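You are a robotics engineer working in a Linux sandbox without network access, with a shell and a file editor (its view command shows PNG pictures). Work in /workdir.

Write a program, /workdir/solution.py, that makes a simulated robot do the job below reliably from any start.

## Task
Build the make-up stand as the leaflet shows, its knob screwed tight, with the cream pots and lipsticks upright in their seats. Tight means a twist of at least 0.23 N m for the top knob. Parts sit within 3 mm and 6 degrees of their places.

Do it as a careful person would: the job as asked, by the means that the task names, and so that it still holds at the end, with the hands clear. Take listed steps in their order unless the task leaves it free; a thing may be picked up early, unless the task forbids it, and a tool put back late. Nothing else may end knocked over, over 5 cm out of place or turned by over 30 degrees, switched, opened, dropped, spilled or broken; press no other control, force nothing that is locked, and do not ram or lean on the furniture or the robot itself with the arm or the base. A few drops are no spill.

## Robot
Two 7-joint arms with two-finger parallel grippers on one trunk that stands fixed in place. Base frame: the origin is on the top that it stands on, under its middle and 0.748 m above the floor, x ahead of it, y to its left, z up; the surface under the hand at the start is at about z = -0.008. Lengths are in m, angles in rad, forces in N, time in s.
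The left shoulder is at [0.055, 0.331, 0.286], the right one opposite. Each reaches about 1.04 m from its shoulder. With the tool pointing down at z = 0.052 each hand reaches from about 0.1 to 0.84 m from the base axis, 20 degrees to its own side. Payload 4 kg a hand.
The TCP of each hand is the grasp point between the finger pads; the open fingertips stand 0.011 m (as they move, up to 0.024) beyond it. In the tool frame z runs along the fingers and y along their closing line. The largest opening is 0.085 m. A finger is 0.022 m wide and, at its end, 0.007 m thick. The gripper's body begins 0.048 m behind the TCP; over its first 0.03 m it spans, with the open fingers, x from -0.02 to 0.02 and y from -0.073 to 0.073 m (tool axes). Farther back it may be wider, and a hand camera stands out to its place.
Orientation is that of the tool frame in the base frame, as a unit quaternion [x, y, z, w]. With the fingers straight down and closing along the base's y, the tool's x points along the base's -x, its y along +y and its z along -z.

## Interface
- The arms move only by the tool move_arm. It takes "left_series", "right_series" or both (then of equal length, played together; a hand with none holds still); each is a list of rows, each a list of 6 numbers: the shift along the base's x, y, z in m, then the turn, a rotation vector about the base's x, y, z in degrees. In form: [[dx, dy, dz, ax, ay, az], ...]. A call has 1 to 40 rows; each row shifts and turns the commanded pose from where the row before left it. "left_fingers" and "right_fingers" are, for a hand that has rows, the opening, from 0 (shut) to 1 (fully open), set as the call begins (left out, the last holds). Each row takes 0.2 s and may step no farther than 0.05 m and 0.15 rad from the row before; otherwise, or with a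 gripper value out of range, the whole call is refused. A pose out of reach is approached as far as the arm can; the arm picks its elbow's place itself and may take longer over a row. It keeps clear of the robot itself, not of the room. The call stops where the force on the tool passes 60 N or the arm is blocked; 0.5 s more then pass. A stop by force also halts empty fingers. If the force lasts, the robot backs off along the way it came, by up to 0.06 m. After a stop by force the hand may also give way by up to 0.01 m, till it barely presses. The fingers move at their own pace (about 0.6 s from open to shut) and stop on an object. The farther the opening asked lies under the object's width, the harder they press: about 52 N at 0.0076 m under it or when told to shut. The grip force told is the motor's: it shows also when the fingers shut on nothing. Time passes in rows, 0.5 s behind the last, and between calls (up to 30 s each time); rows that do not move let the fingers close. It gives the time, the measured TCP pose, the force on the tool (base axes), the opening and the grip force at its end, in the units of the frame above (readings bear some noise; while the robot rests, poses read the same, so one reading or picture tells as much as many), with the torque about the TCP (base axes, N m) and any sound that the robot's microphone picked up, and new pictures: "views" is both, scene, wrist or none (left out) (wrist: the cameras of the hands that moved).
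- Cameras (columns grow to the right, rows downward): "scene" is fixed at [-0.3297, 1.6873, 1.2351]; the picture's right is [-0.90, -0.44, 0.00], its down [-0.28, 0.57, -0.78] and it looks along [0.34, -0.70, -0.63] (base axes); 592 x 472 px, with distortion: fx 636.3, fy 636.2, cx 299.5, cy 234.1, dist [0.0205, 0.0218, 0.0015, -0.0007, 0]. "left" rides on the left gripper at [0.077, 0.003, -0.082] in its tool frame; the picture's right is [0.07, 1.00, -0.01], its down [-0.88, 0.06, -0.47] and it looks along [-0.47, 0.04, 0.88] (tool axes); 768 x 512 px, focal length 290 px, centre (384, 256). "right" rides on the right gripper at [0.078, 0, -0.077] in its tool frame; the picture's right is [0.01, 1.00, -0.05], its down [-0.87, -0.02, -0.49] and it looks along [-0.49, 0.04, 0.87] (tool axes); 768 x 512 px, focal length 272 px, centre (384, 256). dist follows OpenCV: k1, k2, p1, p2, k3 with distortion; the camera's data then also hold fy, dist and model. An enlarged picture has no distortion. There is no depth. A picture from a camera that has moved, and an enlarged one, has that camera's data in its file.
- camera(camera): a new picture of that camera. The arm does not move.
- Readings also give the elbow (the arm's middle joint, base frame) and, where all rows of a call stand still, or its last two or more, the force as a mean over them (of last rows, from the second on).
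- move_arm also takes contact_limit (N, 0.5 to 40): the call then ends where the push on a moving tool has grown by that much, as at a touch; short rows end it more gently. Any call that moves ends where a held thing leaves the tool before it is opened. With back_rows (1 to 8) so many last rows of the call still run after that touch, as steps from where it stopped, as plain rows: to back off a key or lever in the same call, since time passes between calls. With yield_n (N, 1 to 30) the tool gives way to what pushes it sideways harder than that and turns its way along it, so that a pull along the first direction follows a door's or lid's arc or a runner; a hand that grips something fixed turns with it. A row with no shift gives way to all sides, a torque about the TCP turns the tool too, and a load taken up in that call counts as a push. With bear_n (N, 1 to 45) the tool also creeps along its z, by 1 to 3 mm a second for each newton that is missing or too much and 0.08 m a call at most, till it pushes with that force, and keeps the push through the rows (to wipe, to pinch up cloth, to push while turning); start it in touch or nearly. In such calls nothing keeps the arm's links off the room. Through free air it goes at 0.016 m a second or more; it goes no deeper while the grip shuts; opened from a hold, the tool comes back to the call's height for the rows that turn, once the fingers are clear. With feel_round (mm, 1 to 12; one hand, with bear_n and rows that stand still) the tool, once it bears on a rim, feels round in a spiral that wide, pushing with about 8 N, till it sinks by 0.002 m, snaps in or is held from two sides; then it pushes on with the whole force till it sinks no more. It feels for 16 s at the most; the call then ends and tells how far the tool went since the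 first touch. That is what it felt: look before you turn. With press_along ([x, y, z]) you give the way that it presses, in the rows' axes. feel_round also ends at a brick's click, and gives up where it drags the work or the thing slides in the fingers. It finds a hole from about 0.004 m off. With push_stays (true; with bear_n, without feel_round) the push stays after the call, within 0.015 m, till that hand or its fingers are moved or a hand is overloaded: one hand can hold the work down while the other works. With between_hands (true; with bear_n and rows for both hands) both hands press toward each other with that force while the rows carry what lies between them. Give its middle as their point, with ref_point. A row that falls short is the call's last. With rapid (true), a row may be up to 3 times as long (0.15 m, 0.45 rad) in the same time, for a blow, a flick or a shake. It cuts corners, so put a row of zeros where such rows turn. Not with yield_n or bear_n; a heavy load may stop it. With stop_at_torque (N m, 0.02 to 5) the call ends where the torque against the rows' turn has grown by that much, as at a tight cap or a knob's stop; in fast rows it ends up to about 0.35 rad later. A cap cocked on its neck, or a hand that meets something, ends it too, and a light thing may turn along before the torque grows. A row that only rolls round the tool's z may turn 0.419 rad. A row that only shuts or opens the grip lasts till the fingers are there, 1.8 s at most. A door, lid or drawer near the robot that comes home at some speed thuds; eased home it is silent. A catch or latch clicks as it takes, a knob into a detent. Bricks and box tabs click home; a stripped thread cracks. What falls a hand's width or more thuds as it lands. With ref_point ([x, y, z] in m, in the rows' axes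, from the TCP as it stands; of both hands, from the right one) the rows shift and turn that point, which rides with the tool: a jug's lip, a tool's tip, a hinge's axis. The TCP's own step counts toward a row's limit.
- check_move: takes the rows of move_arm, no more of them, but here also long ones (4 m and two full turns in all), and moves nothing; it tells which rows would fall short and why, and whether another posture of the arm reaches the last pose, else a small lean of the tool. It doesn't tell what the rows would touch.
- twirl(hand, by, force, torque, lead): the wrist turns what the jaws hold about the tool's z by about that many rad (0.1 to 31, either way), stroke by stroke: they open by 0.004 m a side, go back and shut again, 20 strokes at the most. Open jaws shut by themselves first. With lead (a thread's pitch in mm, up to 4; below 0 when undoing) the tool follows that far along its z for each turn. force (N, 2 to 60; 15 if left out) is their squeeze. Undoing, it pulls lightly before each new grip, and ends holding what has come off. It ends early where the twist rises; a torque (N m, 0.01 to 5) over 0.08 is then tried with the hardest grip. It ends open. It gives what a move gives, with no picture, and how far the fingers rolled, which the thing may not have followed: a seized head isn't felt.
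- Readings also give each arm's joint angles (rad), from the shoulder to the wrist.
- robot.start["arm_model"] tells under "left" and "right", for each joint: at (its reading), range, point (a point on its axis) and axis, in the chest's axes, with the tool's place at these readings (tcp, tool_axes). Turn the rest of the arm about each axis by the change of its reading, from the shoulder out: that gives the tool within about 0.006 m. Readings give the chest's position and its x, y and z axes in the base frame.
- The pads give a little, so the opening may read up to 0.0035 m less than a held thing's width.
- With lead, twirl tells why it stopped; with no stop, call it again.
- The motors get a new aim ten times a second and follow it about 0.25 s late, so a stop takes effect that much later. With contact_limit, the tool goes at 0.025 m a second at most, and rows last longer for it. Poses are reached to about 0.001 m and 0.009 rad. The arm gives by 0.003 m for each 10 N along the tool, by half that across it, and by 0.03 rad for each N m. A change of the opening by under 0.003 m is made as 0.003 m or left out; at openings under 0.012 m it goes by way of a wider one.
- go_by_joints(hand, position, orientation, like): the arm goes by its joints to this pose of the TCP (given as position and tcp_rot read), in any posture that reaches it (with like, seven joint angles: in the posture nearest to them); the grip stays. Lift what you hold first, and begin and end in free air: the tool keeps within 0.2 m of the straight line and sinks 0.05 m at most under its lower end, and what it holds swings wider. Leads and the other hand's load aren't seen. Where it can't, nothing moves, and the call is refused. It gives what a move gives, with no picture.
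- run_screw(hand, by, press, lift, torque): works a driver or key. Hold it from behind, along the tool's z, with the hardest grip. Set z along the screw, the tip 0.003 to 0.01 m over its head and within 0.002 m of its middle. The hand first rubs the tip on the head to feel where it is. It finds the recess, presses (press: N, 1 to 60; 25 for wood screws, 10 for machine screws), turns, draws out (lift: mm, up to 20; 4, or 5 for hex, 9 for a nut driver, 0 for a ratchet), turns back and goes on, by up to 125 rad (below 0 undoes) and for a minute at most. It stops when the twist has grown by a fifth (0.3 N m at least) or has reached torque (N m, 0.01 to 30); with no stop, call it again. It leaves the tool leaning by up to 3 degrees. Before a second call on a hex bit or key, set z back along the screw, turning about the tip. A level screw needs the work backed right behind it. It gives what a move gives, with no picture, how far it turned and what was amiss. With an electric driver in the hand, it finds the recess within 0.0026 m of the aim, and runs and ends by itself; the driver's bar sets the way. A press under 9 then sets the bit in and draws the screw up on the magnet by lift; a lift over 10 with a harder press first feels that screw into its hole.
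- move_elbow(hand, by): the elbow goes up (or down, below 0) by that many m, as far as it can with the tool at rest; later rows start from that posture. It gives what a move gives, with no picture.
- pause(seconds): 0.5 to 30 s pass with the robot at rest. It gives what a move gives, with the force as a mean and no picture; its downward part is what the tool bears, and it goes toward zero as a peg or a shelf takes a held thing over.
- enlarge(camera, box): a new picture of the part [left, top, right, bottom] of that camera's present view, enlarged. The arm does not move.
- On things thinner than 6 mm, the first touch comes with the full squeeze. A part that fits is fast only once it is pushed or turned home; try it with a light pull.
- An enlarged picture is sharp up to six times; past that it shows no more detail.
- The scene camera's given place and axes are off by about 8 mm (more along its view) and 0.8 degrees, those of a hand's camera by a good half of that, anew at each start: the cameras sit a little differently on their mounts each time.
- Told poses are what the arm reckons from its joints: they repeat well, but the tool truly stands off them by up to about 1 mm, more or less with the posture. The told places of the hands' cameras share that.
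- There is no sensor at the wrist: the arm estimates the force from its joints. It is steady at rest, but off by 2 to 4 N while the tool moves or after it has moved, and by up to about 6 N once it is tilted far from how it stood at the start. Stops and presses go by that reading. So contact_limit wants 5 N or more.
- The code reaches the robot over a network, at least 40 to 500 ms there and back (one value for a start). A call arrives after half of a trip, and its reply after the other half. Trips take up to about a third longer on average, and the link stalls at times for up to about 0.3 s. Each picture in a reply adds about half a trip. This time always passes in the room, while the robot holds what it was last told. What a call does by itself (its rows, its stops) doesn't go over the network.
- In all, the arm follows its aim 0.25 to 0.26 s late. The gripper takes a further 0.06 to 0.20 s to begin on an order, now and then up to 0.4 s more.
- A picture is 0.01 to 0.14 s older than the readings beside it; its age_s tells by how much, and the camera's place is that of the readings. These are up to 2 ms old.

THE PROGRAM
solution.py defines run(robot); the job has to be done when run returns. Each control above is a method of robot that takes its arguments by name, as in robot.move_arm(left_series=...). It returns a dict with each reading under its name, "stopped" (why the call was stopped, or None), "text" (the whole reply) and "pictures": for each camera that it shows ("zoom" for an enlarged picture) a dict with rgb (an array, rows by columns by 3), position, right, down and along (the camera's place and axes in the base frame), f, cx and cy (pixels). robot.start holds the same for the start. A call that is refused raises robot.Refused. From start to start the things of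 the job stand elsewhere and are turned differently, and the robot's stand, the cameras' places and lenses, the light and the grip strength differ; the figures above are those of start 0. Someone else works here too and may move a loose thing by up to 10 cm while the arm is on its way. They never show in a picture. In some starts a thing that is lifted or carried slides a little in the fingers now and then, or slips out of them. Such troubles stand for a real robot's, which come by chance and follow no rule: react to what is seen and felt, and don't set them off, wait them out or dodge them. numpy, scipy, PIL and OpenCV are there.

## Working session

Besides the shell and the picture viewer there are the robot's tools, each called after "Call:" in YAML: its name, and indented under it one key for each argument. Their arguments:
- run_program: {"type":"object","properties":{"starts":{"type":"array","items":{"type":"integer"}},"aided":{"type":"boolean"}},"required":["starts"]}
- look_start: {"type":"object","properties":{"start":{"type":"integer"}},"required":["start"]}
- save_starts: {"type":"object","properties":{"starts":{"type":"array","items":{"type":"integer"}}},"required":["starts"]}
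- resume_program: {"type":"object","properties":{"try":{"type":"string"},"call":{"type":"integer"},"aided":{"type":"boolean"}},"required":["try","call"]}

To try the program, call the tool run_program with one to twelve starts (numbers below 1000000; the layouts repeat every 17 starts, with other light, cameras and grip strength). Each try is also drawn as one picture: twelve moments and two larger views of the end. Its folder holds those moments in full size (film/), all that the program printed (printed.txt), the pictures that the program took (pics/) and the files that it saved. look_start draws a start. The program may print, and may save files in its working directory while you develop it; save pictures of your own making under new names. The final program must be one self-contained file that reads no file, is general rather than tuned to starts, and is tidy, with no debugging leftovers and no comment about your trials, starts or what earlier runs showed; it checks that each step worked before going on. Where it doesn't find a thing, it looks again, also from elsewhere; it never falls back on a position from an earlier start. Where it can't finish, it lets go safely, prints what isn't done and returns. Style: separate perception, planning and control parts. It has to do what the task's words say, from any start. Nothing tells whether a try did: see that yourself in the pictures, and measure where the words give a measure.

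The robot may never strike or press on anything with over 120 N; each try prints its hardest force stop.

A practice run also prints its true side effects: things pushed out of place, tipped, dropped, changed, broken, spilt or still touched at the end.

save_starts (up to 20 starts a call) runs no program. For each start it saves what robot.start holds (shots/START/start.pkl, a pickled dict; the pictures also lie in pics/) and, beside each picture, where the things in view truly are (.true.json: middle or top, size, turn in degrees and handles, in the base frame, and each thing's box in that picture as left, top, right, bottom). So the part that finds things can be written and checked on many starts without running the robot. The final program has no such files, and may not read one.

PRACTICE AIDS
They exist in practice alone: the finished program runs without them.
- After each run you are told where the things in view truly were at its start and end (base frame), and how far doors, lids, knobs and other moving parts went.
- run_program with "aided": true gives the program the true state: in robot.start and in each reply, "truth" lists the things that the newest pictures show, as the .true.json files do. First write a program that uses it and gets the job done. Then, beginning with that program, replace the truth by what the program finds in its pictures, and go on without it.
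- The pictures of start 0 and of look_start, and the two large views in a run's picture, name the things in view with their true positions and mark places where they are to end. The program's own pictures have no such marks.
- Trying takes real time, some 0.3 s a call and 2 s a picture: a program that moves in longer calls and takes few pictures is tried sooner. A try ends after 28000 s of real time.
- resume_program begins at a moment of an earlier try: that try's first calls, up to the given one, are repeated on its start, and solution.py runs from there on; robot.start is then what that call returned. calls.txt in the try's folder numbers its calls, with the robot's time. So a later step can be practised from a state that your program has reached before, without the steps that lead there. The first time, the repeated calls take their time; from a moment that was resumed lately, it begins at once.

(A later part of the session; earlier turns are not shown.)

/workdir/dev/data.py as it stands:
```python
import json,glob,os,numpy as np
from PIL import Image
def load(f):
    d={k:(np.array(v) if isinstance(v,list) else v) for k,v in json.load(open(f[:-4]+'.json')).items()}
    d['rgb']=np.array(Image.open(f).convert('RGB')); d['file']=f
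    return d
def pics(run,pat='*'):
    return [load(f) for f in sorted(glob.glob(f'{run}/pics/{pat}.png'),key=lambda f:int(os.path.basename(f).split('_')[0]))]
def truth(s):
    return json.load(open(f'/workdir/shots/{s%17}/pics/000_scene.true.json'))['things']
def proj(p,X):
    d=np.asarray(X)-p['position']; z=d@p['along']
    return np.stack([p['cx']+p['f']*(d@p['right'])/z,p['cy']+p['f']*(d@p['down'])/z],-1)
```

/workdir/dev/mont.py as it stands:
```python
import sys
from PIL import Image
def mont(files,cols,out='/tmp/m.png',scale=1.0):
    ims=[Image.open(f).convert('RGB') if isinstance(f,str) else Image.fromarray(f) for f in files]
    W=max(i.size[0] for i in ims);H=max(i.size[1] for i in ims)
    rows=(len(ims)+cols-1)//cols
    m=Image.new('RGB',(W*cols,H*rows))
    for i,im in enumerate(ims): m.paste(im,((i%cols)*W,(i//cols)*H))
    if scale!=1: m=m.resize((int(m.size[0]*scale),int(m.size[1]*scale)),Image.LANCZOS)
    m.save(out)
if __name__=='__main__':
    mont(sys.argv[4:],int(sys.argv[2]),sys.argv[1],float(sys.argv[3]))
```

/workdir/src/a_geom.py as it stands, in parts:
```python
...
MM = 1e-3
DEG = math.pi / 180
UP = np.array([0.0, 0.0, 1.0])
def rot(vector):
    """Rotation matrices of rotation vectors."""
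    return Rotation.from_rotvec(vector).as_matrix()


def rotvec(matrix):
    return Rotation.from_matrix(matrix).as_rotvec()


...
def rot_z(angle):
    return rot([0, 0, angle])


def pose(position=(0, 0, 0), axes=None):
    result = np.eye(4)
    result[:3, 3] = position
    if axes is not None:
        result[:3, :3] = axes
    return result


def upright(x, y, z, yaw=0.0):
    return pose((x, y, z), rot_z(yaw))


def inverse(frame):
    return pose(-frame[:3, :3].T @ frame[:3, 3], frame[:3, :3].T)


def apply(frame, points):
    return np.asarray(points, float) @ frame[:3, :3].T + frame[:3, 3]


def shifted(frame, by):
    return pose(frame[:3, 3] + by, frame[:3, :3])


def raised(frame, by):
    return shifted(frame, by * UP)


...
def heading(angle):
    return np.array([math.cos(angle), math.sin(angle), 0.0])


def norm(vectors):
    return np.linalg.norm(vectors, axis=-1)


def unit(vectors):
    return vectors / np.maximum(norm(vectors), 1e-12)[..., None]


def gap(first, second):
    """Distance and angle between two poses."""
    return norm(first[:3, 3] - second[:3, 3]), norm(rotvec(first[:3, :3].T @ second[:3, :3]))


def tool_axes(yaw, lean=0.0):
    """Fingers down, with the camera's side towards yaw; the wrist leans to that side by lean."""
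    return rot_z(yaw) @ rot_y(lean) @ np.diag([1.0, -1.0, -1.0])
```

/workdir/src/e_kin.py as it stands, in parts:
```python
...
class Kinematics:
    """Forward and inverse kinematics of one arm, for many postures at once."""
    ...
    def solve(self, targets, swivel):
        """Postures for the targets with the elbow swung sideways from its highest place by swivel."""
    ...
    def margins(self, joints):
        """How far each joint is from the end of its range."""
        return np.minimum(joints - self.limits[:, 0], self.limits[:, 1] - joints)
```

View /tmp/m0.png

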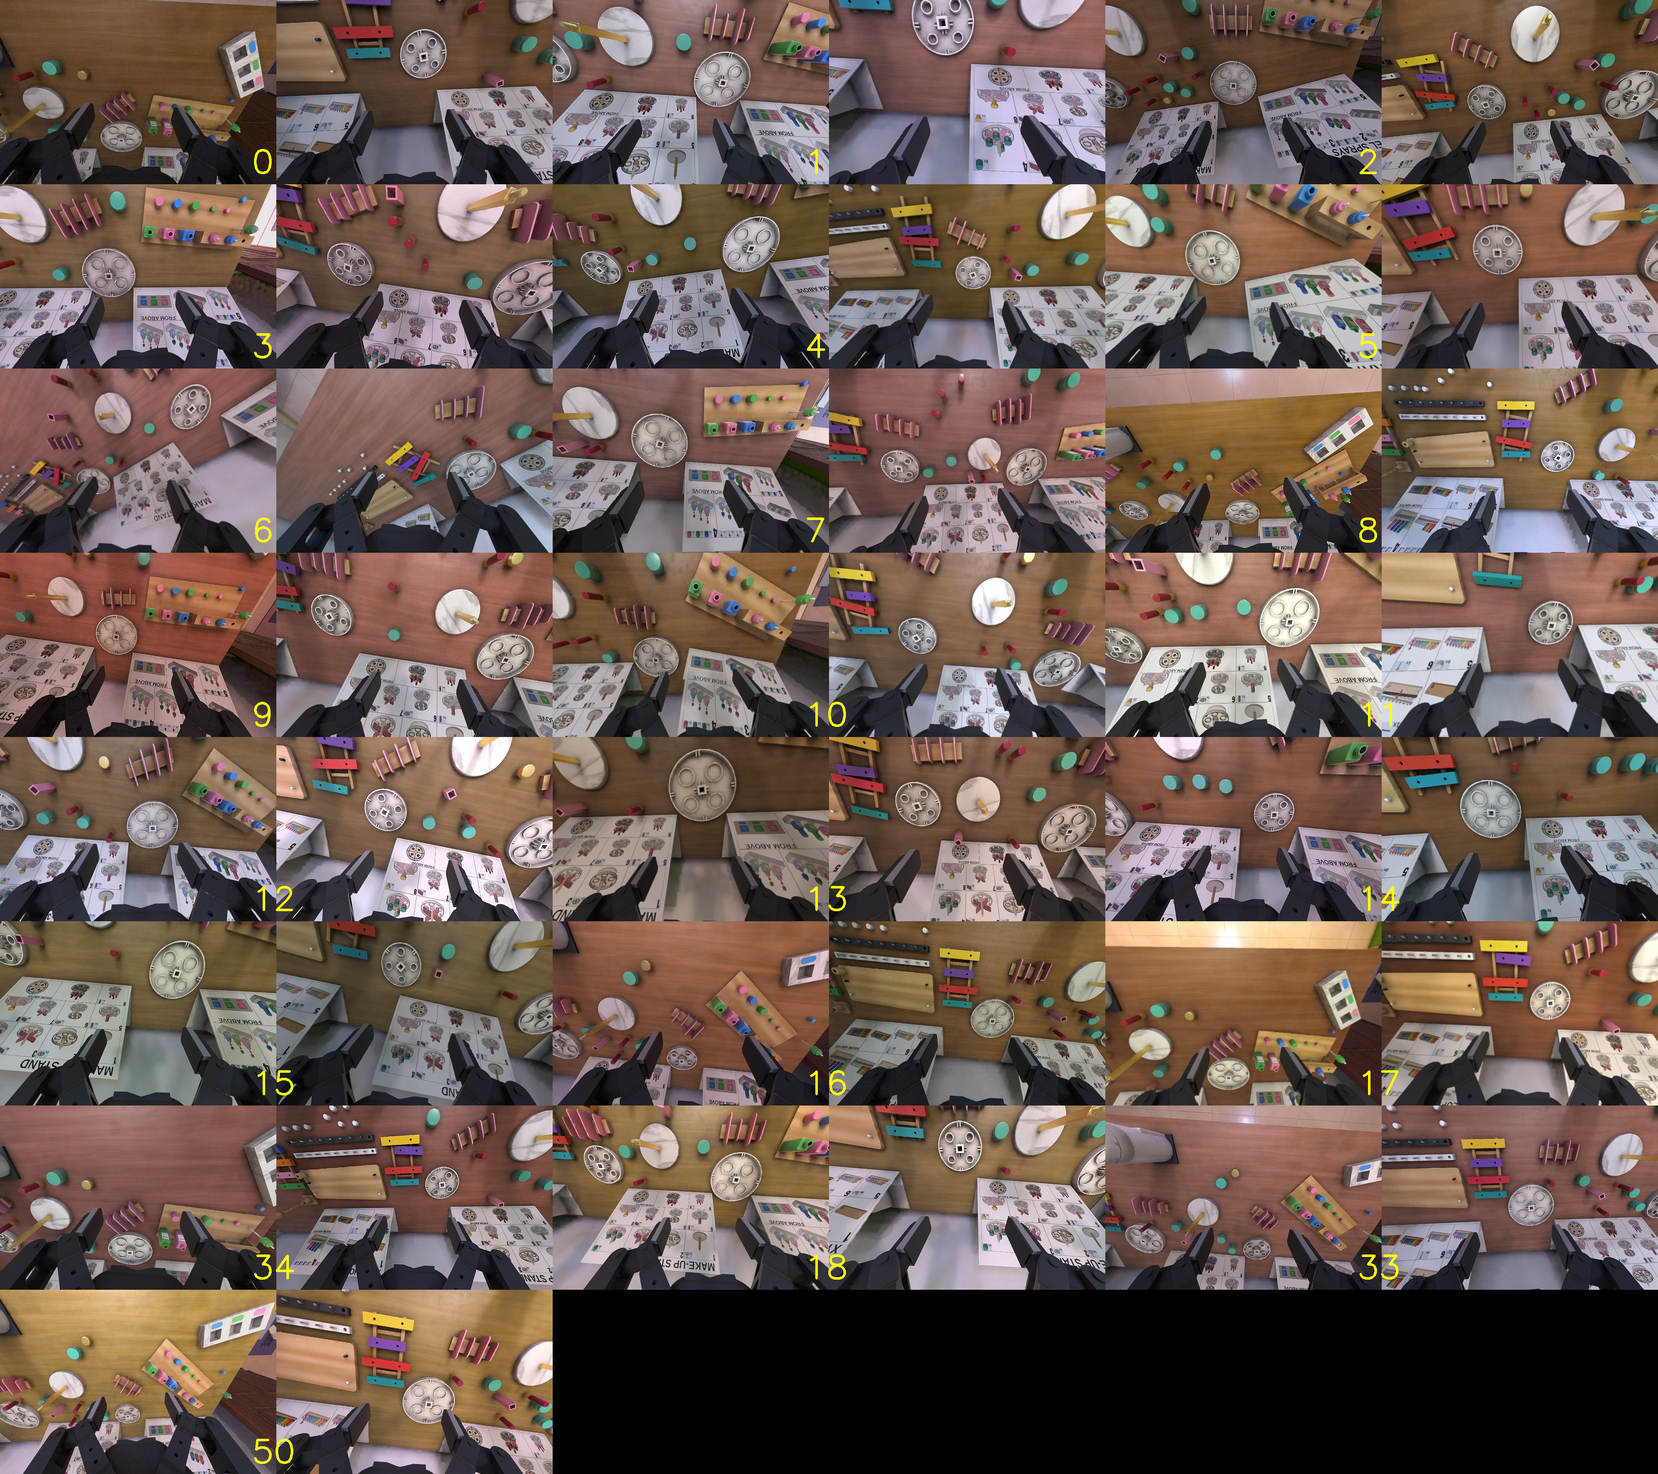

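```bash
cd /workdir; cat > dev/x_base.py <<'EOF'
import time,pickle
np.set_printoptions(precision=3,suppress=True,linewidth=200)
LOG=open('log.txt','w')
def log(*a): print(*a,file=LOG,flush=True)
class H:
    def __init__(s,robot,name):
        d=robot.start; s.robot=robot; s.name=name
        s.kin=Kinematics(d['arm_model'][name],pose(d['chest position'],np.array(d['chest axes']).T)); s.read(d); s.cmd=s.T.copy()
    def read(s,r):
        h=s.name; s.T=pose(r[h+'_position'],Rotation.from_quat(r[h+'_tcp_rot']).as_matrix()); s.q=np.array(r[h+'_joint angles']); s.w=r[h+'_width']; s.F=np.array(r[h+'_wrist_force']); s.r=r
        return r
    def rep(s,tag,T):
        r=s.r; log(tag,s.name,r['time_s'],'err',(s.T-T)[:3,3]*1e3,(rotvec(s.T[:3,:3]@T[:3,:3].T)*1e3).round(0),'F',s.F,r[s.name+'_moment'],'w',s.w,r[s.name+'_gripper_force'],r['stopped'],[l for l in r['text'].split('\n') if not l.startswith(('left_','right_','chest','time','head','left joints','right joints'))])
    def swing(s,T):
        for sw in (0,.25,-.25,.5,-.5):
            q,ok=s.kin.solve(T[None],sw)
            if ok[0] and s.kin.margins(q).min()>.1: break
        else: log('NO IK',T[:3,3],q); return False
        try: s.read(s.robot.go_by_joints(hand=s.name,position=list(T[:3,3]),orientation=list(Rotation.from_matrix(T[:3,:3]).as_quat()),like=list(q[0])))
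        except s.robot.Refused as e:
            log('REFUSED',e); return False
        s.cmd=T.copy(); s.rep('swing',T); return True
    def go(s,T,step=.04,still=0,fingers=None,**k):
        d=T[:3,3]-s.cmd[:3,3]; w=rotvec(T[:3,:3]@s.cmd[:3,:3].T)
        n=int(max(1,np.ceil(norm(d)/step),np.ceil(norm(w)/.14)))
        if fingers is not None: k[s.name+'_fingers']=min(1,fingers/.085)
        r=s.read(s.robot.move_arm(**{s.name+'_series':[list(map(float,np.r_[d/n,np.degrees(w)/n]))]*n+[[0]*6]*still},**k))
        s.cmd=s.T.copy() if r['stopped'] or gap(s.T,T)[0]>.004 else T.copy(); s.rep('go',T); return r
    def grip(s,w): return s.go(s.cmd,fingers=w,still=1)
    def shot(s,tag,c=None,r=None):
        p=s.robot.camera(camera=s.name)['pictures'][s.name]
        SH.append(dict(p,tag=tag+'_full',hand=s.name,T=s.T,w=s.w))
        if c is not None: s.zoom(tag,c,r,p)
        return p
    def zoom(s,tag,c,r,p):
        X=np.array(c)+np.array(list(itertools.product([-1,1],repeat=3)))*r-p['position']; z=X@p['along']
        u=p['cx']+p['f']*(X@p['right'])/z; v=p['cy']+p['f']*(X@p['down'])/z
        box=[int(max(0,u.min())),int(max(0,v.min())),int(min(768,u.max())),int(min(512,v.max()))]
        SH.append(dict(s.robot.enlarge(camera=s.name,box=box)['pictures']['zoom'],tag=tag,hand=s.name,T=s.T,w=s.w))
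    def view(s,c,yaw,lean,dist,off=8):
        R=tool_axes(yaw*DEG,lean*DEG)
        return pose(np.array(c)-R@(np.array([.078,0,-.08])+dist*np.array([-math.sin(off*DEG),0,math.cos(off*DEG)])),R)
SH=[]
def save(): pickle.dump(SH,open('shots.pkl','wb'))
EOF
cat > dev/x_close.py <<'EOF'
def run(robot):
    L,R=H(robot,'left'),H(robot,'right')
    def park(h,sg): h.go(raised(h.cmd,.38-h.cmd[2,3])); h.swing(pose((.36,sg*.5,.4),tool_axes(sg*90*DEG)))
    def views(h,tag,c,r,dist,vs):
        for yaw,lean in vs:
            T=h.view(c,yaw,lean,dist)
            h.go(raised(h.cmd,max(0,.25-h.cmd[2,3])))
            if h.swing(raised(T,max(0,.25-T[2,3]))):
                h.go(T,still=1); p=h.shot(tag,c,r)
                if tag=='foot': h.zoom('post',(.24,-.009,.155),.025,p)
    try:
        park(R,-1)
        views(L,'large',(.525,.292,.016),(.095,.095,.016),.24,[(150,-8),(120,25),(60,0),(-60,0),(-120,25),(-150,15)])
        views(L,'long',(.30,.27,.027),(.05,.07,.025),.2,[(18,0),(108,25),(-40,15)])
        views(L,'pot',(.497,.021,.02),.028,.17,[(100,0),(100,40)])
        p=robot.start['pictures']['scene']; d=p['along']+p['right']*(371-p['cx'])/p['f']+p['down']*(256-p['cy'])/p['f']; k=p['position']+d*(.017-p['position'][2])/d[2]; log('knob',k)
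        views(L,'knob',k,.035,.17,[(60,0),(90,45),(20,25)])
        L.go(raised(L.cmd,.15)); L.swing(pose((.45,.3,.22),tool_axes(120*DEG)))
        for w in (.085,.06,.04,.02,.0): L.grip(w); L.shot('fing')
        L.grip(.085)
        park(L,1)
        views(R,'small',(.454,-.286,.016),(.075,.075,.016),.2,[(150,-8),(120,25),(60,0),(-60,0),(-120,25),(-150,15)])
        views(R,'short',(.29,-.25,.023),(.05,.07,.025),.2,[(26,0),(-64,25)])
        views(R,'lipstick',(.129,-.185,.038),(.018,.018,.042),.25,[(30,25)])
        views(R,'sleeve',(.371,-.075,.039),(.018,.018,.042),.19,[(-60,-5),(-80,35)])
        views(R,'foot',(.24,-.009,.08),(.075,.075,.09),.27,[(0,0),(-40,30),(40,20)])
    finally: save()
EOF
cat src/a_geom.py src/e_kin.py dev/x_base.py dev/x_close.py > solution.py
```

```text
(no output)
```

Call:
run_program:
  starts: [12]
  aided: true

```text
start 12: the program ran to its end; ended at 252 s after 160 calls; force stops 0; side effects: none; picture: runs/007_start12/film.png
truly, at the start (base frame, m): stand foot middle [0.24, -0.009, 0.087], turned 99.0 degrees; large tier middle [0.525, 0.292, 0.016], turned -88.0 degrees; small tier middle [0.454, -0.286, 0.016], turned -120.0 degrees; square sleeve middle [0.371, -0.075, 0.039], turned 123.0 degrees; long divider middle [0.282, 0.324, 0.027], turned 18.0 degrees; long divider middle [0.294, 0.288, 0.027], turned 18.0 degrees; long divider middle [0.306, 0.252, 0.027], turned 18.0 degrees; long divider middle [0.325, 0.22, 0.027], turned 19.0 degrees; short divider middle [0.264, -0.199, 0.023], turned 26.0 degrees; short divider middle [0.28, -0.233, 0.023], turned 26.0 degrees; short divider middle [0.297, -0.267, 0.023], turned 26.0 degrees; short divider middle [0.323, -0.295, 0.023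], turned 25.0 degrees; cream pot middle [0.497, 0.021, 0.02], turned 124.0 degrees; lipstick middle [0.129, -0.185, 0.038], turned 34.0 degrees; cream pot middle [0.214, 0.417, 0.02], turned -114.0 degrees; lipstick middle [0.169, -0.302, 0.038], turned -135.0 degrees
truly, at the end (base frame, m): stand foot middle [0.24, -0.009, 0.087], turned 99.0 degrees; large tier middle [0.525, 0.292, 0.016], turned -88.0 degrees; small tier middle [0.454, -0.286, 0.016], turned -120.0 degrees; square sleeve middle [0.371, -0.075, 0.039], turned 123.0 degrees; long divider middle [0.282, 0.324, 0.027], turned 18.0 degrees; long divider middle [0.294, 0.288, 0.027], turned 18.0 degrees; long divider middle [0.306, 0.252, 0.027], turned 18.0 degrees; long divider middle [0.325, 0.22, 0.027], turned 19.0 degrees; short divider middle [0.264, -0.199, 0.023], turned 26.0 degrees; short divider middle [0.28, -0.233, 0.023], turned 26.0 degrees; short divider middle [0.297, -0.267, 0.023], turned 26.0 degrees; short divider middle [0.323, -0.295, 0.023], turned 25.0 degrees; cream pot middle [0.497, 0.021, 0.02], turned 124.0 degrees; lipstick middle [0.129, -0.185, 0.038], turned 34.0 degrees; cream pot middle [0.214, 0.417, 0.02], turned -114.0 degrees; lipstick middle [0.169, -0.302, 0.038], turned -135.0 degrees
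```

```bash
cd /workdir; grep -v "None \[\]" runs/007_start12/log.txt | cut -c1-250; python3 - <<'EOF'
import sys,pickle; sys.path.insert(0,'dev')
from mont import mont
S=pickle.load(open('runs/007_start12/shots.pkl','rb'))
print([(i,s['tag']) for i,s in enumerate(S) if 'full' not in s['tag'] or 'fing' in s['tag']])
g=lambda t:[s['rgb'] for s in S if s['tag']==t]
mont(g('small')[:1]+g('post')[:2]+g('knob')[:2]+g('foot')[1:2]+g('sleeve')[:1]+g('pot')[1:]+g('long')[:1],3,'/tmp/m0.png',0.75)
EOF
```

```text
knob [0.289 0.137 0.017]
[(1, 'large'), (3, 'large'), (5, 'large'), (7, 'large'), (9, 'large'), (11, 'large'), (13, 'long'), (15, 'long'), (17, 'long'), (19, 'pot'), (21, 'pot'), (23, 'knob'), (25, 'knob'), (27, 'knob'), (28, 'fing_full'), (29, 'fing_full'), (30, 'fing_full'), (31, 'fing_full'), (32, 'fing_full'), (34, 'small'), (36, 'small'), (38, 'small'), (40, 'small'), (42, 'small'), (44, 'small'), (46, 'short'), (48, 'short'), (50, 'lipstick'), (52, 'sleeve'), (54, 'sleeve'), (56, 'foot'), (57, 'post'), (59, 'foot'), (60, 'post'), (62, 'foot'), (63, 'post')]
```

View /tmp/m0.png

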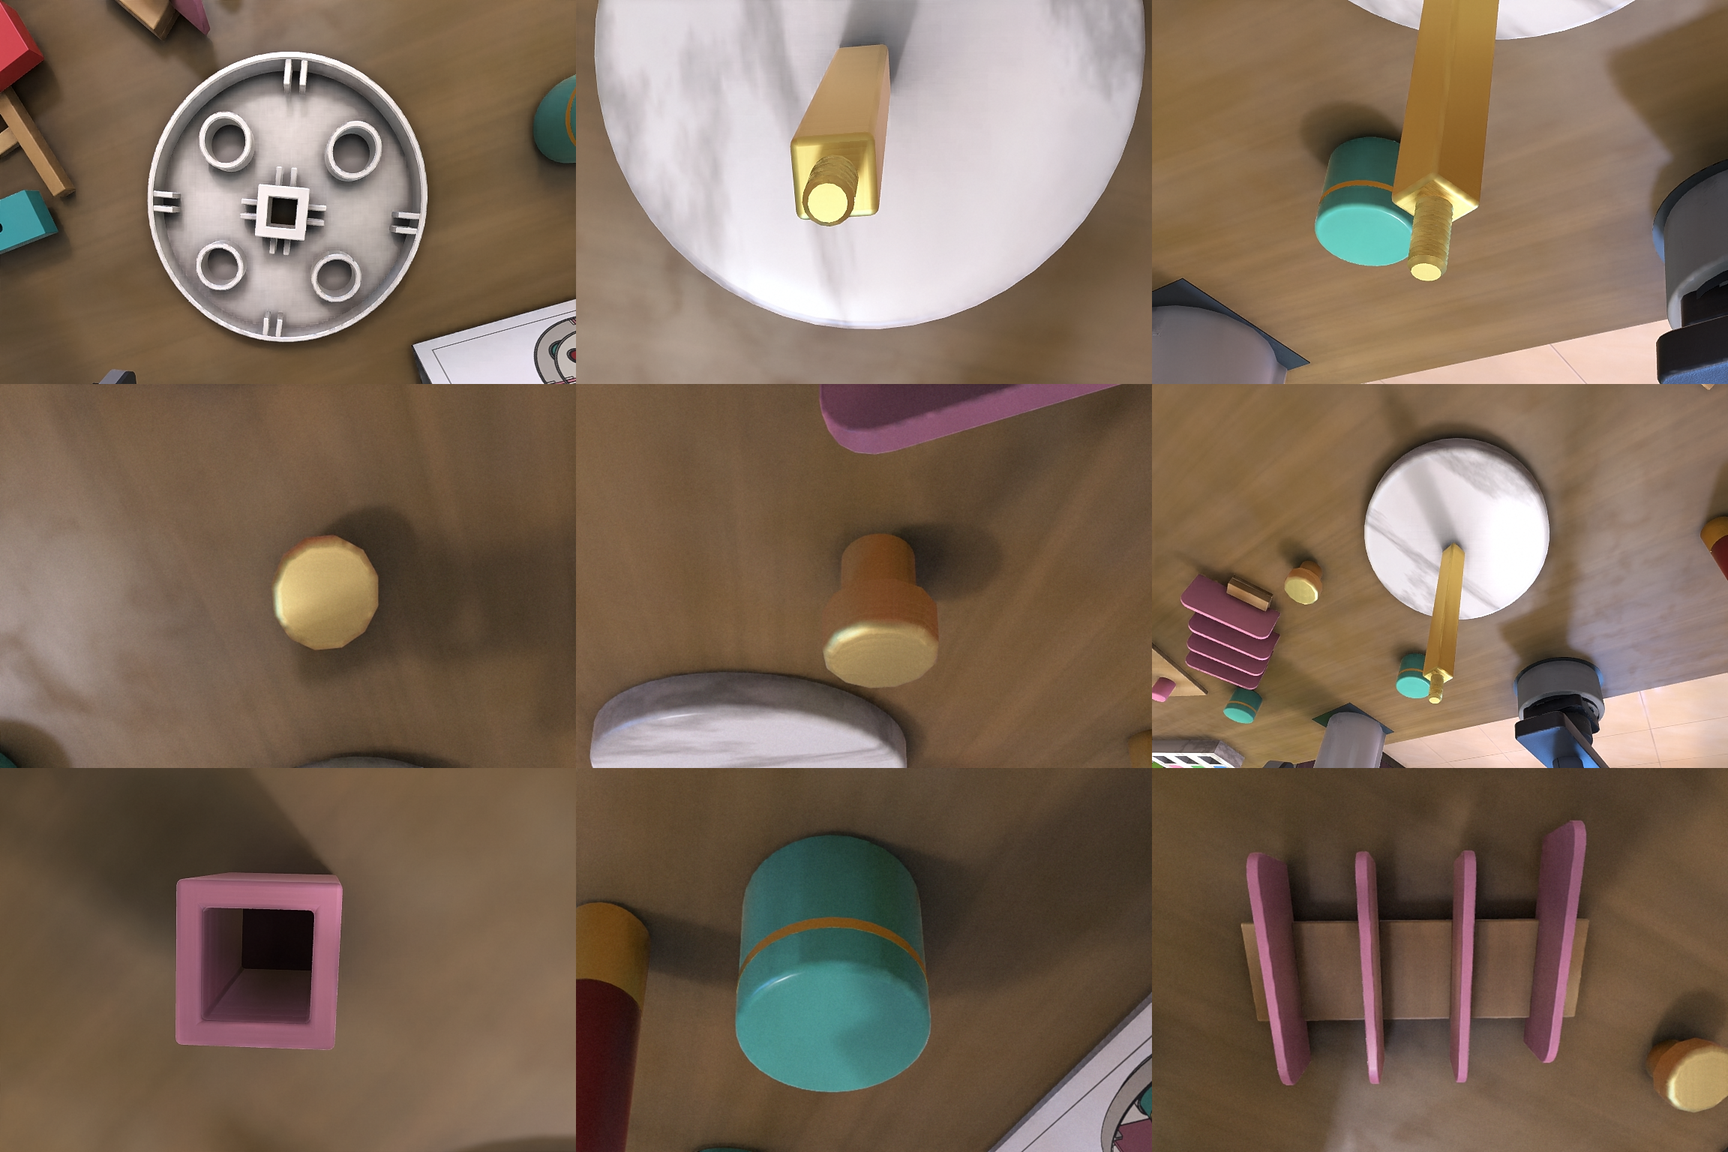

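```bash
cd /workdir; cat > src/b_shapes.py <<'EOF'
# =====================================================================================
# Shapes of the kit and of the hand
# =====================================================================================

class Solid:
    """An upright box or cylinder, perhaps with a bore of the same form and with rounded edges."""

    def __init__(self, half, bottom, top, frame=None, bore=0.0, fillet=0.0):
        self.round = np.isscalar(half)
        self.half = np.array([half, half] if self.round else half, float)
        self.bottom, self.top, self.bore, self.fillet = bottom, top, bore, fillet
        self.frame = np.eye(4) if frame is None else frame
        self.corners = apply(self.frame, self._corners())

    def loop(self, height, half=None, count=64):
        """The outline at a height, anticlockwise, in the frame of the thing."""
        half = self.half if half is None else half
        angles = np.linspace(0, 2 * math.pi, count + 1)
        flat = np.c_[np.cos(angles), np.sin(angles)] if self.round else \
            np.array([[1, 1], [-1, 1], [-1, -1], [1, -1], [1, 1]])
        return apply(self.frame, np.c_[flat * half, np.full(len(flat), height)])

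    def _corners(self):
        """Points whose convex hull is the solid."""
        rings = []
        for angle in np.linspace(0, math.pi / 2, 5 if self.fillet else 1):
            inset, drop = self.fillet * (1 - math.cos(angle)), self.fillet * (1 - math.sin(angle))
            rings += [self.loop(height, self.half - inset) for height in (self.top - drop, self.bottom + drop)]
        return apply(inverse(self.frame), np.vstack(rings))

    def distance(self, points):
        """Signed distance of points that are given in the frame of the thing."""
        local = apply(inverse(self.frame), points)
        flat = norm(local[..., :2])[..., None] if self.round else np.abs(local[..., :2])
        side = flat - self.half[:flat.shape[-1]]
        if self.bore:
            side = np.maximum(side, self.bore - flat.max(-1, keepdims=True))
        over = np.concatenate([side, np.maximum(local[..., 2:] - self.top, self.bottom - local[..., 2:])], axis=-1)
        return norm(np.maximum(over, 0)) + np.minimum(over.max(-1), 0)

    def crossing(self, points, eye):
        """How far the lines from the points to the eye run through the solid."""
        back = inverse(self.frame)
        start = apply(back, points)
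        ray = apply(back, eye) - start + 1e-12
        low, high = np.sort((np.array([[self.bottom], [self.top]]) - start[:, 2]) / ray[:, 2], axis=0)
        low, high = np.maximum(low, 0), np.minimum(high, 1)

        def inside(half):
            if self.round:
                a, b = (ray[:, :2] ** 2).sum(1), (ray[:, :2] * start[:, :2]).sum(1)
                root = np.sqrt(np.maximum(b ** 2 - a * ((start[:, :2] ** 2).sum(1) - half[0] ** 2), 0))
                enter, leave = (-b - root) / a, (-b + root) / a
            else:
                first, second = (-half - start[:, :2]) / ray[:, :2], (half - start[:, :2]) / ray[:, :2]
                enter, leave = np.minimum(first, second).max(1), np.maximum(first, second).min(1)
            return np.maximum(np.minimum(leave, high) - np.maximum(enter, low), 0)

        return (inside(self.half) - (inside(np.full(2, self.bore)) if self.bore else 0)) * norm(ray)


OUTLINE, BRIGHT_INSIDE, CREASE = range(3)


class Shape:
    """A part with its origin in the middle of its underside.

    outlined are the solids whose silhouettes show. lines are (points, style) of further edges, with
    the top face on their left. symmetry is the number of like places round z, 0 for a round part.
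    """

    def __init__(self, colour, symmetry, outlined, others=(), lines=()):
        self.colour, self.symmetry = colour, symmetry
        self.outlined, self.solids, self.lines = list(outlined), [*outlined, *others], list(lines)
        self.corners = np.vstack([solid.corners for solid in self.solids])
        self.height = self.corners[:, 2].max()
        self.radius = norm(self.corners[:, :2]).max()
        self.half = self.corners[:, :2].max(0)


def tier_shape(u, radius, seat_at, seat_bore, seat_outer, seat_top, rim_top=20.0, wall=2.5, hub=13.0, bore=7.25,
               hub_top=30.0, slot=2.75, guide=2.5, guide_top=18.0, inner_end=22.5, outer_length=9.5):
    rim = Solid(radius * u, 0, rim_top * u, bore=(radius - wall) * u)
    tubes = [rim, Solid((hub * u, hub * u), 0, hub_top * u, bore=bore * u)]
    guides = []
    for turn in np.arange(4) * math.pi / 2:
        tubes.append(Solid(seat_outer * u, 0, seat_top * u, pose(heading(turn + math.pi / 4) * seat_at * u), seat_bore * u))
        for side, (start, end) in itertools.product((-1, 1), ((hub, inner_end), (radius - wall - outer_length, radius - wall))):
            middle = rot_z(turn) @ [(start + end) / 2 * u, side * (slot + guide / 2) * u, 0]
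            guides.append(Solid(((end - start) / 2 * u, guide / 2 * u), 0, guide_top * u, pose(middle, rot_z(turn))))
    lines = [solid.loop(solid.top) for solid in tubes]
    lines += [solid.loop(solid.top, solid.bore)[::-1] for solid in tubes]
    lines += [solid.loop(solid.top)[i:i + 2] for solid in guides for i in (0, 2)]
    return Shape("white", 4, [rim], [*tubes[1:], *guides, Solid(radius * u, 0, 3 * u)],
                 [(line, BRIGHT_INSIDE) for line in lines])


def foot_shape(u, radius=75.0, top=15.0, fillet=2.0, post=6.5, shoulder=149.0, stud=4.0, tip=166.5, post_fillet=0.5, tip_fillet=1.5):
    return Shape("white", 4, [Solid(radius * u, 0, top * u, fillet=fillet * u),
                              Solid((post * u, post * u), top * u, shoulder * u, fillet=post_fillet * u),
                              Solid(stud * u, (shoulder - 5) * u, tip * u, fillet=tip_fillet * u)])


def divider_shape(u, half, height, thick=2.0, corner=8.0, inset=0.0):
    plate = Solid((half * u, thick * u), 0, height * u)
    bend = np.linspace(0, math.pi / 2, 7)
    side = np.r_[[[half - inset, 0]], np.c_[half - corner * (1 - np.cos(bend)), height - corner * (1 - np.sin(bend))]]
    plate.corners = np.array([[x * i, thick * j, z] for x, z in side for i in (-1, 1) for j in (-1, 1)]) * u
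    top = plate.loop(plate.top, plate.half - [corner * u, 0])
    return Shape("pink", 2, [plate], lines=[(top[i:i + 2], CREASE) for i in (0, 2)])


def sleeve_shape(u, half=11.0, bore=7.25, top=75.0, fillet=0.3):
    tube = Solid((half * u, half * u), 0, top * u, bore=bore * u, fillet=fillet * u)
    return Shape("pink", 4, [tube], lines=[(tube.loop(tube.top, tube.bore)[::-1], BRIGHT_INSIDE)])


def pot_shape(u, body=21.0, lid=21.2, top=38.0, fillet=2.0, lid_fillet=2.0, low=24.5, high=26.5):
    jar = Solid(body * u, 0, (top - 3) * u, fillet=fillet * u)
    return Shape("teal", 0, [Solid(body * u, 0, top * u, fillet=fillet * u)],
                 lines=[(jar.loop(z * u, lid * u), OUTLINE) for z in (low, high)])


def lipstick_shape(u, radius=10.0, top=72.0, fillet=1.5, joint=22.0):
    case = Solid(radius * u, 0, top * u, fillet=fillet * u)
    return Shape("red", 0, [case], lines=[(case.loop(joint * u), OUTLINE)])


def knob_shape(u, head=15.0, neck=10.5, under=16.0, top=32.0, fillet=1.5):
    return Shape("gold", 0, [Solid(head * u, under * u, top * u, fillet=fillet * u), Solid(neck * u, 0, (under + 4) * u)])


class Thing:
    """A part at a pose."""

    def __init__(self, kind, shape, frame):
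        self.kind, self.shape, self.pose = kind, shape, frame

    @property
    def middle(self):
        return apply(self.pose, UP * self.shape.height / 2)

    def at(self, frame):
        return Thing(self.kind, self.shape, frame)

    def distance(self, points):
        local = apply(inverse(self.pose), points)
        return np.min([solid.distance(local) for solid in self.shape.solids], axis=0)

    def hides(self, points, eye, owners=None):
        """Which points it hides from the eye. A point is not hidden by the solid that owns it."""
        back = inverse(self.pose)
        points, eye = apply(back, points), apply(back, eye)
        hidden = np.zeros(len(points), bool)
        for index, solid in enumerate(self.shape.solids):
            hidden |= (solid.crossing(points, eye) > 0.8 * MM) & (owners != index)
        return hidden


def finger_reach(width):
    """How far the fingertips stand beyond the TCP at an opening."""
    return math.sqrt(0.0575 ** 2 - (width / 2 - 0.0057) ** 2) - 0.033


EOF
cat > src/c_fit.py <<'EOF'
# =====================================================================================
# Perception: pictures, and fitting shapes to their edges
# =====================================================================================

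def told_camera(picture):
    return pose(picture["position"], rot(rotvec(np.c_[picture["right"], picture["down"], picture["along"]])))


class View:
    """A picture with the pose of its camera, and the hand that shows in it."""

    def __init__(self, picture, camera, hand=None, white=(1, 1, 1)):
        self.camera, self.hand = camera, hand
        self.focal, self.centre = picture["f"], np.array([picture["cx"], picture["cy"]]) - 0.5
        self.size = np.array(picture["rgb"].shape[1::-1])
        self.rgb = picture["rgb"]
        red, green, blue = cv2.split(np.log(cv2.GaussianBlur(self.rgb / np.float32(white), (0, 0), 0.9) + 10))
        self.tones = cv2.merge([red - green, blue - green, (red + green + blue) / 3])

    @property
    def eye(self):
        return self.camera[:3, 3]

    def project(self, points):
        local = apply(inverse(self.camera), points)
        return self.centre + self.focal * local[..., :2] / np.maximum(local[..., 2:], 1e-3)

    def on_level(self, pixels, height):
        """Where the rays through the pixels reach a height."""
        flat = (np.asarray(pixels) - self.centre) / self.focal
        rays = np.concatenate([flat, np.ones_like(flat[..., :1])], axis=-1) @ self.camera[:3, :3].T
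        return self.eye + rays * (height - self.eye[2]) / np.minimum(rays[..., 2:], -1e-3)

    def shows(self, pixels, border=3):
        return ((pixels >= border) & (pixels < self.size - 1 - border)).all(-1)

    def pixel_size(self, point):
        return max(apply(inverse(self.camera), point)[2], 0.02) / self.focal


def sample(image, pixels):
    """Values of an image between its pixels."""
    flat = np.float32(pixels).reshape(-1, 2)
    padded = np.zeros((-(-max(len(flat), 1) // 1024) * 1024, 2), np.float32)
    padded[:len(flat)] = np.clip(flat, -1e4, 1e4)
    values = cv2.remap(image, padded.reshape(-1, 1024, 2), None, cv2.INTER_LINEAR, borderMode=cv2.BORDER_REPLICATE)
    return values.reshape(len(padded), -1)[:len(flat)].reshape(np.shape(pixels)[:-1] + image.shape[2:])


class Edges:
    """Points on the edges of a thing that a view should show, with their outward normals in it."""

    def __init__(self, thing, view, others=(), spacing=1.5 * MM):
        lines = []
        for index, solid in enumerate(thing.shape.outlined):
            flat = np.float32(view.project(apply(thing.pose, solid.corners)))
            hull = cv2.convexHull(flat, clockwise=True, returnPoints=False).ravel()
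            lines.append((solid.corners[np.r_[hull, hull[0]]], OUTLINE, index))
        lines += [(line, style, -1) for line, style in thing.shape.lines]
        parts = []
        for line, style, owner in lines:
            run = np.r_[0, np.cumsum(norm(np.diff(line, axis=0)))]
            count = max(int(run[-1] / spacing), 1)
            places = (np.arange(count) + 0.5) * run[-1] / count
            piece = np.searchsorted(run, places) - 1
            along = unit(line[piece + 1] - line[piece])
            parts.append(np.c_[line[piece] + along * (places - run[piece])[:, None], along,
                               np.full(count, style), np.full(count, owner)])
        table = np.vstack(parts)
        points = apply(thing.pose, table[:, :3])
        pixels = view.project(points)
        seen = view.shows(pixels) & ~thing.hides(points, view.eye, table[:, 7])
        self.expected = max(seen.sum(), 1)
        for other in (*others, view.hand):
            if other is not None:
                seen[seen] = ~other.hides(points[seen], view.eye)
        table, pixels = table[seen], pixels[seen]
        along = unit(view.project(apply(thing.pose, table[:, :3] + 0.1 * MM * table[:, 3:6])) - pixels)
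        self.view, self.local, self.styles, self.owners = view, table[:, :3], table[:, 6], table[:, 7]
        self.normals = np.c_[-along[:, 1], along[:, 0]]
        self.pixel = view.pixel_size(points[seen].mean(0) if seen.any() else thing.middle)

    def strengths(self, pixels):
        """How strongly the picture changes across the edges, at pixels given as (edge, any, 2)."""
        normals = self.normals[:, None]
        change = sample(self.view.tones, pixels - normals) - sample(self.view.tones, pixels + normals)
        colour, light = norm(change[..., :2]), change[..., 2]
        styles = self.styles[:, None]
        return np.where(styles == BRIGHT_INSIDE, np.maximum(light, 0),
                        np.hypot(colour, light * np.where(styles == CREASE, 1.0, 0.5)))

    def nearest(self, frame, reach):
        """The edges in the picture near those of the thing at a pose: their pixels and their weights."""
        pixels = self.view.project(apply(frame, self.local))
        reach = max(reach / self.pixel, 2.0)
        steps = np.arange(-math.ceil(reach) - 1, math.ceil(reach) + 2)
        across = pixels[:, None] + steps[:, None] * self.normals[:, None]
        along = self.normals[:, None, ::-1] * [1, -1]
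        profile = np.mean([self.strengths(across + shift * along) for shift in (-1.5, 0, 1.5)], axis=0)
        before, here, after = profile[:, :-2], profile[:, 1:-1], profile[:, 2:]
        merit = ((here >= before) & (here > after)) * np.sqrt(here) * np.exp(-(steps[1:-1] / reach) ** 2)
        rows, best = np.arange(len(pixels)), merit.argmax(1)
        before, here, after = before[rows, best], here[rows, best], after[rows, best]
        offsets = steps[1:-1][best] + np.clip(0.5 * (after - before) / (2 * here - before - after + 1e-9), -1, 1)
        rise = here - np.percentile(profile, 20, axis=1)
        return pixels + offsets[:, None] * self.normals, np.clip((rise - 0.012) / 0.03, 0, 1) * (merit[rows, best] > 0)


class Fit:
    """The pose at which a thing's edges meet those in some views.

    doubt holds the standard deviations of the thing's given pose, three shifts and three turns along
    axes. quality is the share of its edges that the pictures show where the fitted pose has them.
    """

    def __init__(self, thing, views, doubt, others=(), reach=3 * MM, axes=np.eye(3), start=None, spacing=1.5 * MM):
        frame = thing.pose if start is None else start
        pivot = UP * thing.shape.height / 2
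        both = np.kron(np.eye(2), axes)
        prior = both @ np.diag(1 / np.square(doubt)) @ both.T
        for window in np.geomspace(reach, min(reach, 0.6 * MM), 5):
            edges = [Edges(thing.at(frame), view, others, spacing) for view in views]
            edges = [each for each in edges if len(each.local)]
            found = [each.nearest(frame, window) for each in edges]
            for _ in range(4):
                middle = apply(frame, pivot)
                away = np.r_[middle - thing.middle, rotvec(frame[:3, :3] @ thing.pose[:3, :3].T)]
                normal, right = prior.copy(), -prior @ away
                for each, (pixels, weights) in zip(edges, found):
                    misses, slopes = self._misses(each, frame, pixels, middle)
                    noise = max(0.5, 0.25 * MM / each.pixel)
                    weights = weights / (1 + (misses / max(0.3 * window / each.pixel, 0.7)) ** 2) ** 2 / noise ** 2
                    normal += slopes.T @ (slopes * weights[:, None])
                    right += slopes.T @ (misses * weights)
                step = np.linalg.solve(normal, right)
                turned = rot(step[3:]) @ frame[:3, :3]
                frame = pose(middle + step[:3] - turned @ pivot, turned)
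        self.pose = frame
        self.doubt = np.sqrt(np.diag(np.linalg.inv(normal)))
        self.misses = [(self._misses(each, frame, pixels, middle)[0] * each.pixel, weights) for each, (pixels, weights) in zip(edges, found)]
        hits = [weights * (np.abs(self._misses(each, frame, pixels, middle)[0]) < max(1.2, 0.35 * MM / each.pixel))
                for each, (pixels, weights) in zip(edges, found)]
        self.count = sum(map(len, hits))
        self.quality = sum(map(np.sum, hits)) / max(self.count, 15)

    @staticmethod
    def _misses(edges, frame, pixels, middle):
        """How far the found edges lie from the thing's, in pixels, and how a change of pose moves these."""
        view = edges.view
        points = apply(frame, edges.local)
        local = apply(inverse(view.camera), points)
        flat = local[:, :2] / local[:, 2:]
        slope = np.c_[edges.normals, -(edges.normals * flat).sum(1)] * view.focal / local[:, 2:] @ view.camera[:3, :3].T
        misses = ((pixels - view.centre - view.focal * flat) * edges.normals).sum(1)
        return misses, np.c_[slope, np.cross(points - middle, slope)]


def slide(thing, view, others, reach, turns=(0.0,)):
    """The pose, shifted on its level by up to reach and turned, at which the thing meets most edges."""
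    best, best_score = thing.pose, 0.0
    for turn in turns:
        frame = pose(thing.pose[:3, 3], rot_z(turn) @ thing.pose[:3, :3])
        edges = Edges(thing.at(frame), view, others, max(thing.shape.radius / 12, 2 * MM))
        if len(edges.local) < 8:
            continue
        steps = np.linspace(-reach, reach, 2 * int(min(reach / max(edges.pixel * 1.5, 0.4 * MM), 20)) + 1)
        shifts = np.array([(x, y, 0) for x in steps for y in steps])
        pixels = view.project(apply(frame, edges.local)[:, None] + shifts)
        scores = (np.minimum(edges.strengths(pixels), 0.12) * view.shows(pixels)).mean(0)
        if scores.max() > best_score:
            best, best_score = shifted(frame, shifts[scores.argmax()]), scores.max()
    return best


EOF
cat > dev/lib.py <<'EOF'
import sys,pickle,time,glob; sys.path.insert(0,'/workdir/dev')
from data import *; from mont import mont
for _f in sorted(glob.glob('/workdir/src/*.py')): exec(compile(open(_f).read(),_f,'exec'))
np.set_printoptions(precision=3,suppress=True,linewidth=200)
def draw(view,things,others=(),im=None,col=(0,255,0),k=1):
    im=cv2.resize(view.rgb,None,fx=k,fy=k,interpolation=cv2.INTER_CUBIC) if im is None else im
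    for t in things:
        e=Edges(t,view,[o for o in others if o is not t])
        for p in view.project(apply(t.pose,e.local)):
            cv2.circle(im,tuple(int(round(x*16)) for x in (p+.5)*k-.5),14,col,-1,cv2.LINE_AA,4)
    return im
EOF
cat > dev/t_fit.py <<'EOF'
from lib import *
S=pickle.load(open('runs/007_start12/shots.pkl','rb'))
u=1.048e-3
sh={'large':tier_shape(u,100,60,22,24.5,8),'small':tier_shape(u,75,46,11,13.5,16)}
P={'large':upright(.525,.292,0,-88*DEG),'small':upright(.454,-.286,0,-120*DEG)}
ims=[]
for s in S:
    if s['tag'] in sh:
        v=View(s,told_camera(s)); t=Thing(s['tag'],sh[s['tag']],P[s['tag']]); t0=time.time()
        f0=slide(t,v,(),.012); t1=time.time()
        f=Fit(t,[v],[.01]*3+[.02]*3,start=f0)
        print(s['tag'],f.pose[:3,3]*1e3,f.quality,f.count,f.doubt*1e3,t1-t0,time.time()-t1)
        ims.append(draw(v,[t.at(f.pose)]))
mont([ims[i] for i in (0,1,6,7)],2,'/tmp/m0.png')
EOF
python3 dev/t_fit.py
```

```text
large [521.461 290.715   0.343] 0.5262904277478248 2149 [0.022 0.023 0.022 0.611 0.617 0.343] 0.09321808815002441 0.0973212718963623
large [521.714 292.165  -1.027] 0.534056392570305 2090 [0.014 0.016 0.027 0.436 0.384 0.401] 0.06957793235778809 0.10079836845397949
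large [524.063 295.83    0.234] 0.5349171656073824 2103 [0.023 0.022 0.023 0.604 0.602 0.356] 0.05550384521484375 0.09609556198120117
large [529.255 291.235   0.093] 0.5356035040838422 2096 [0.023 0.021 0.023 0.565 0.607 0.339] 0.05688071250915527 0.09638047218322754
large [527.196 288.616  -0.74 ] 0.5351496827822615 2087 [0.015 0.016 0.027 0.442 0.386 0.401] 0.07360625267028809 0.10028839111328125
large [525.012 288.001  -0.426] 0.5273320288760828 2069 [0.02  0.018 0.025 0.474 0.522 0.359] 0.06067299842834473 0.09791088104248047
small [ 451.832 -290.113   -5.923] 0.6158264512704089 1700 [0.02  0.019 0.025 0.863 0.86  0.533] 0.07081985473632812 0.07722735404968262
small [ 452.101 -290.485   -3.683] 0.40981305215590824 1679 [0.016 0.024 0.072 0.761 1.263 0.608] 0.07626199722290039 0.08099985122680664
small [ 449.769 -284.584   -5.832] 0.6366403104624158 1696 [0.017 0.016 0.027 0.794 0.816 0.496] 0.07443046569824219 0.07862234115600586
small [ 457.318 -283.013   -5.697] 0.632955407136406 1700 [0.019 0.017 0.028 0.838 0.845 0.465] 0.06618928909301758 0.07784700393676758
small [ 458.379 -285.079   -1.347] 0.3305404116751549 1683 [0.028 0.02  0.062 1.057 1.005 0.623] 0.07487297058105469 0.08208727836608887
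small [ 458.895 -287.833   -3.078] 0.38304309855178553 1702 [0.016 0.018 0.054 1.328 1.441 0.565] 0.06963372230529785 0.08064460754394531
```

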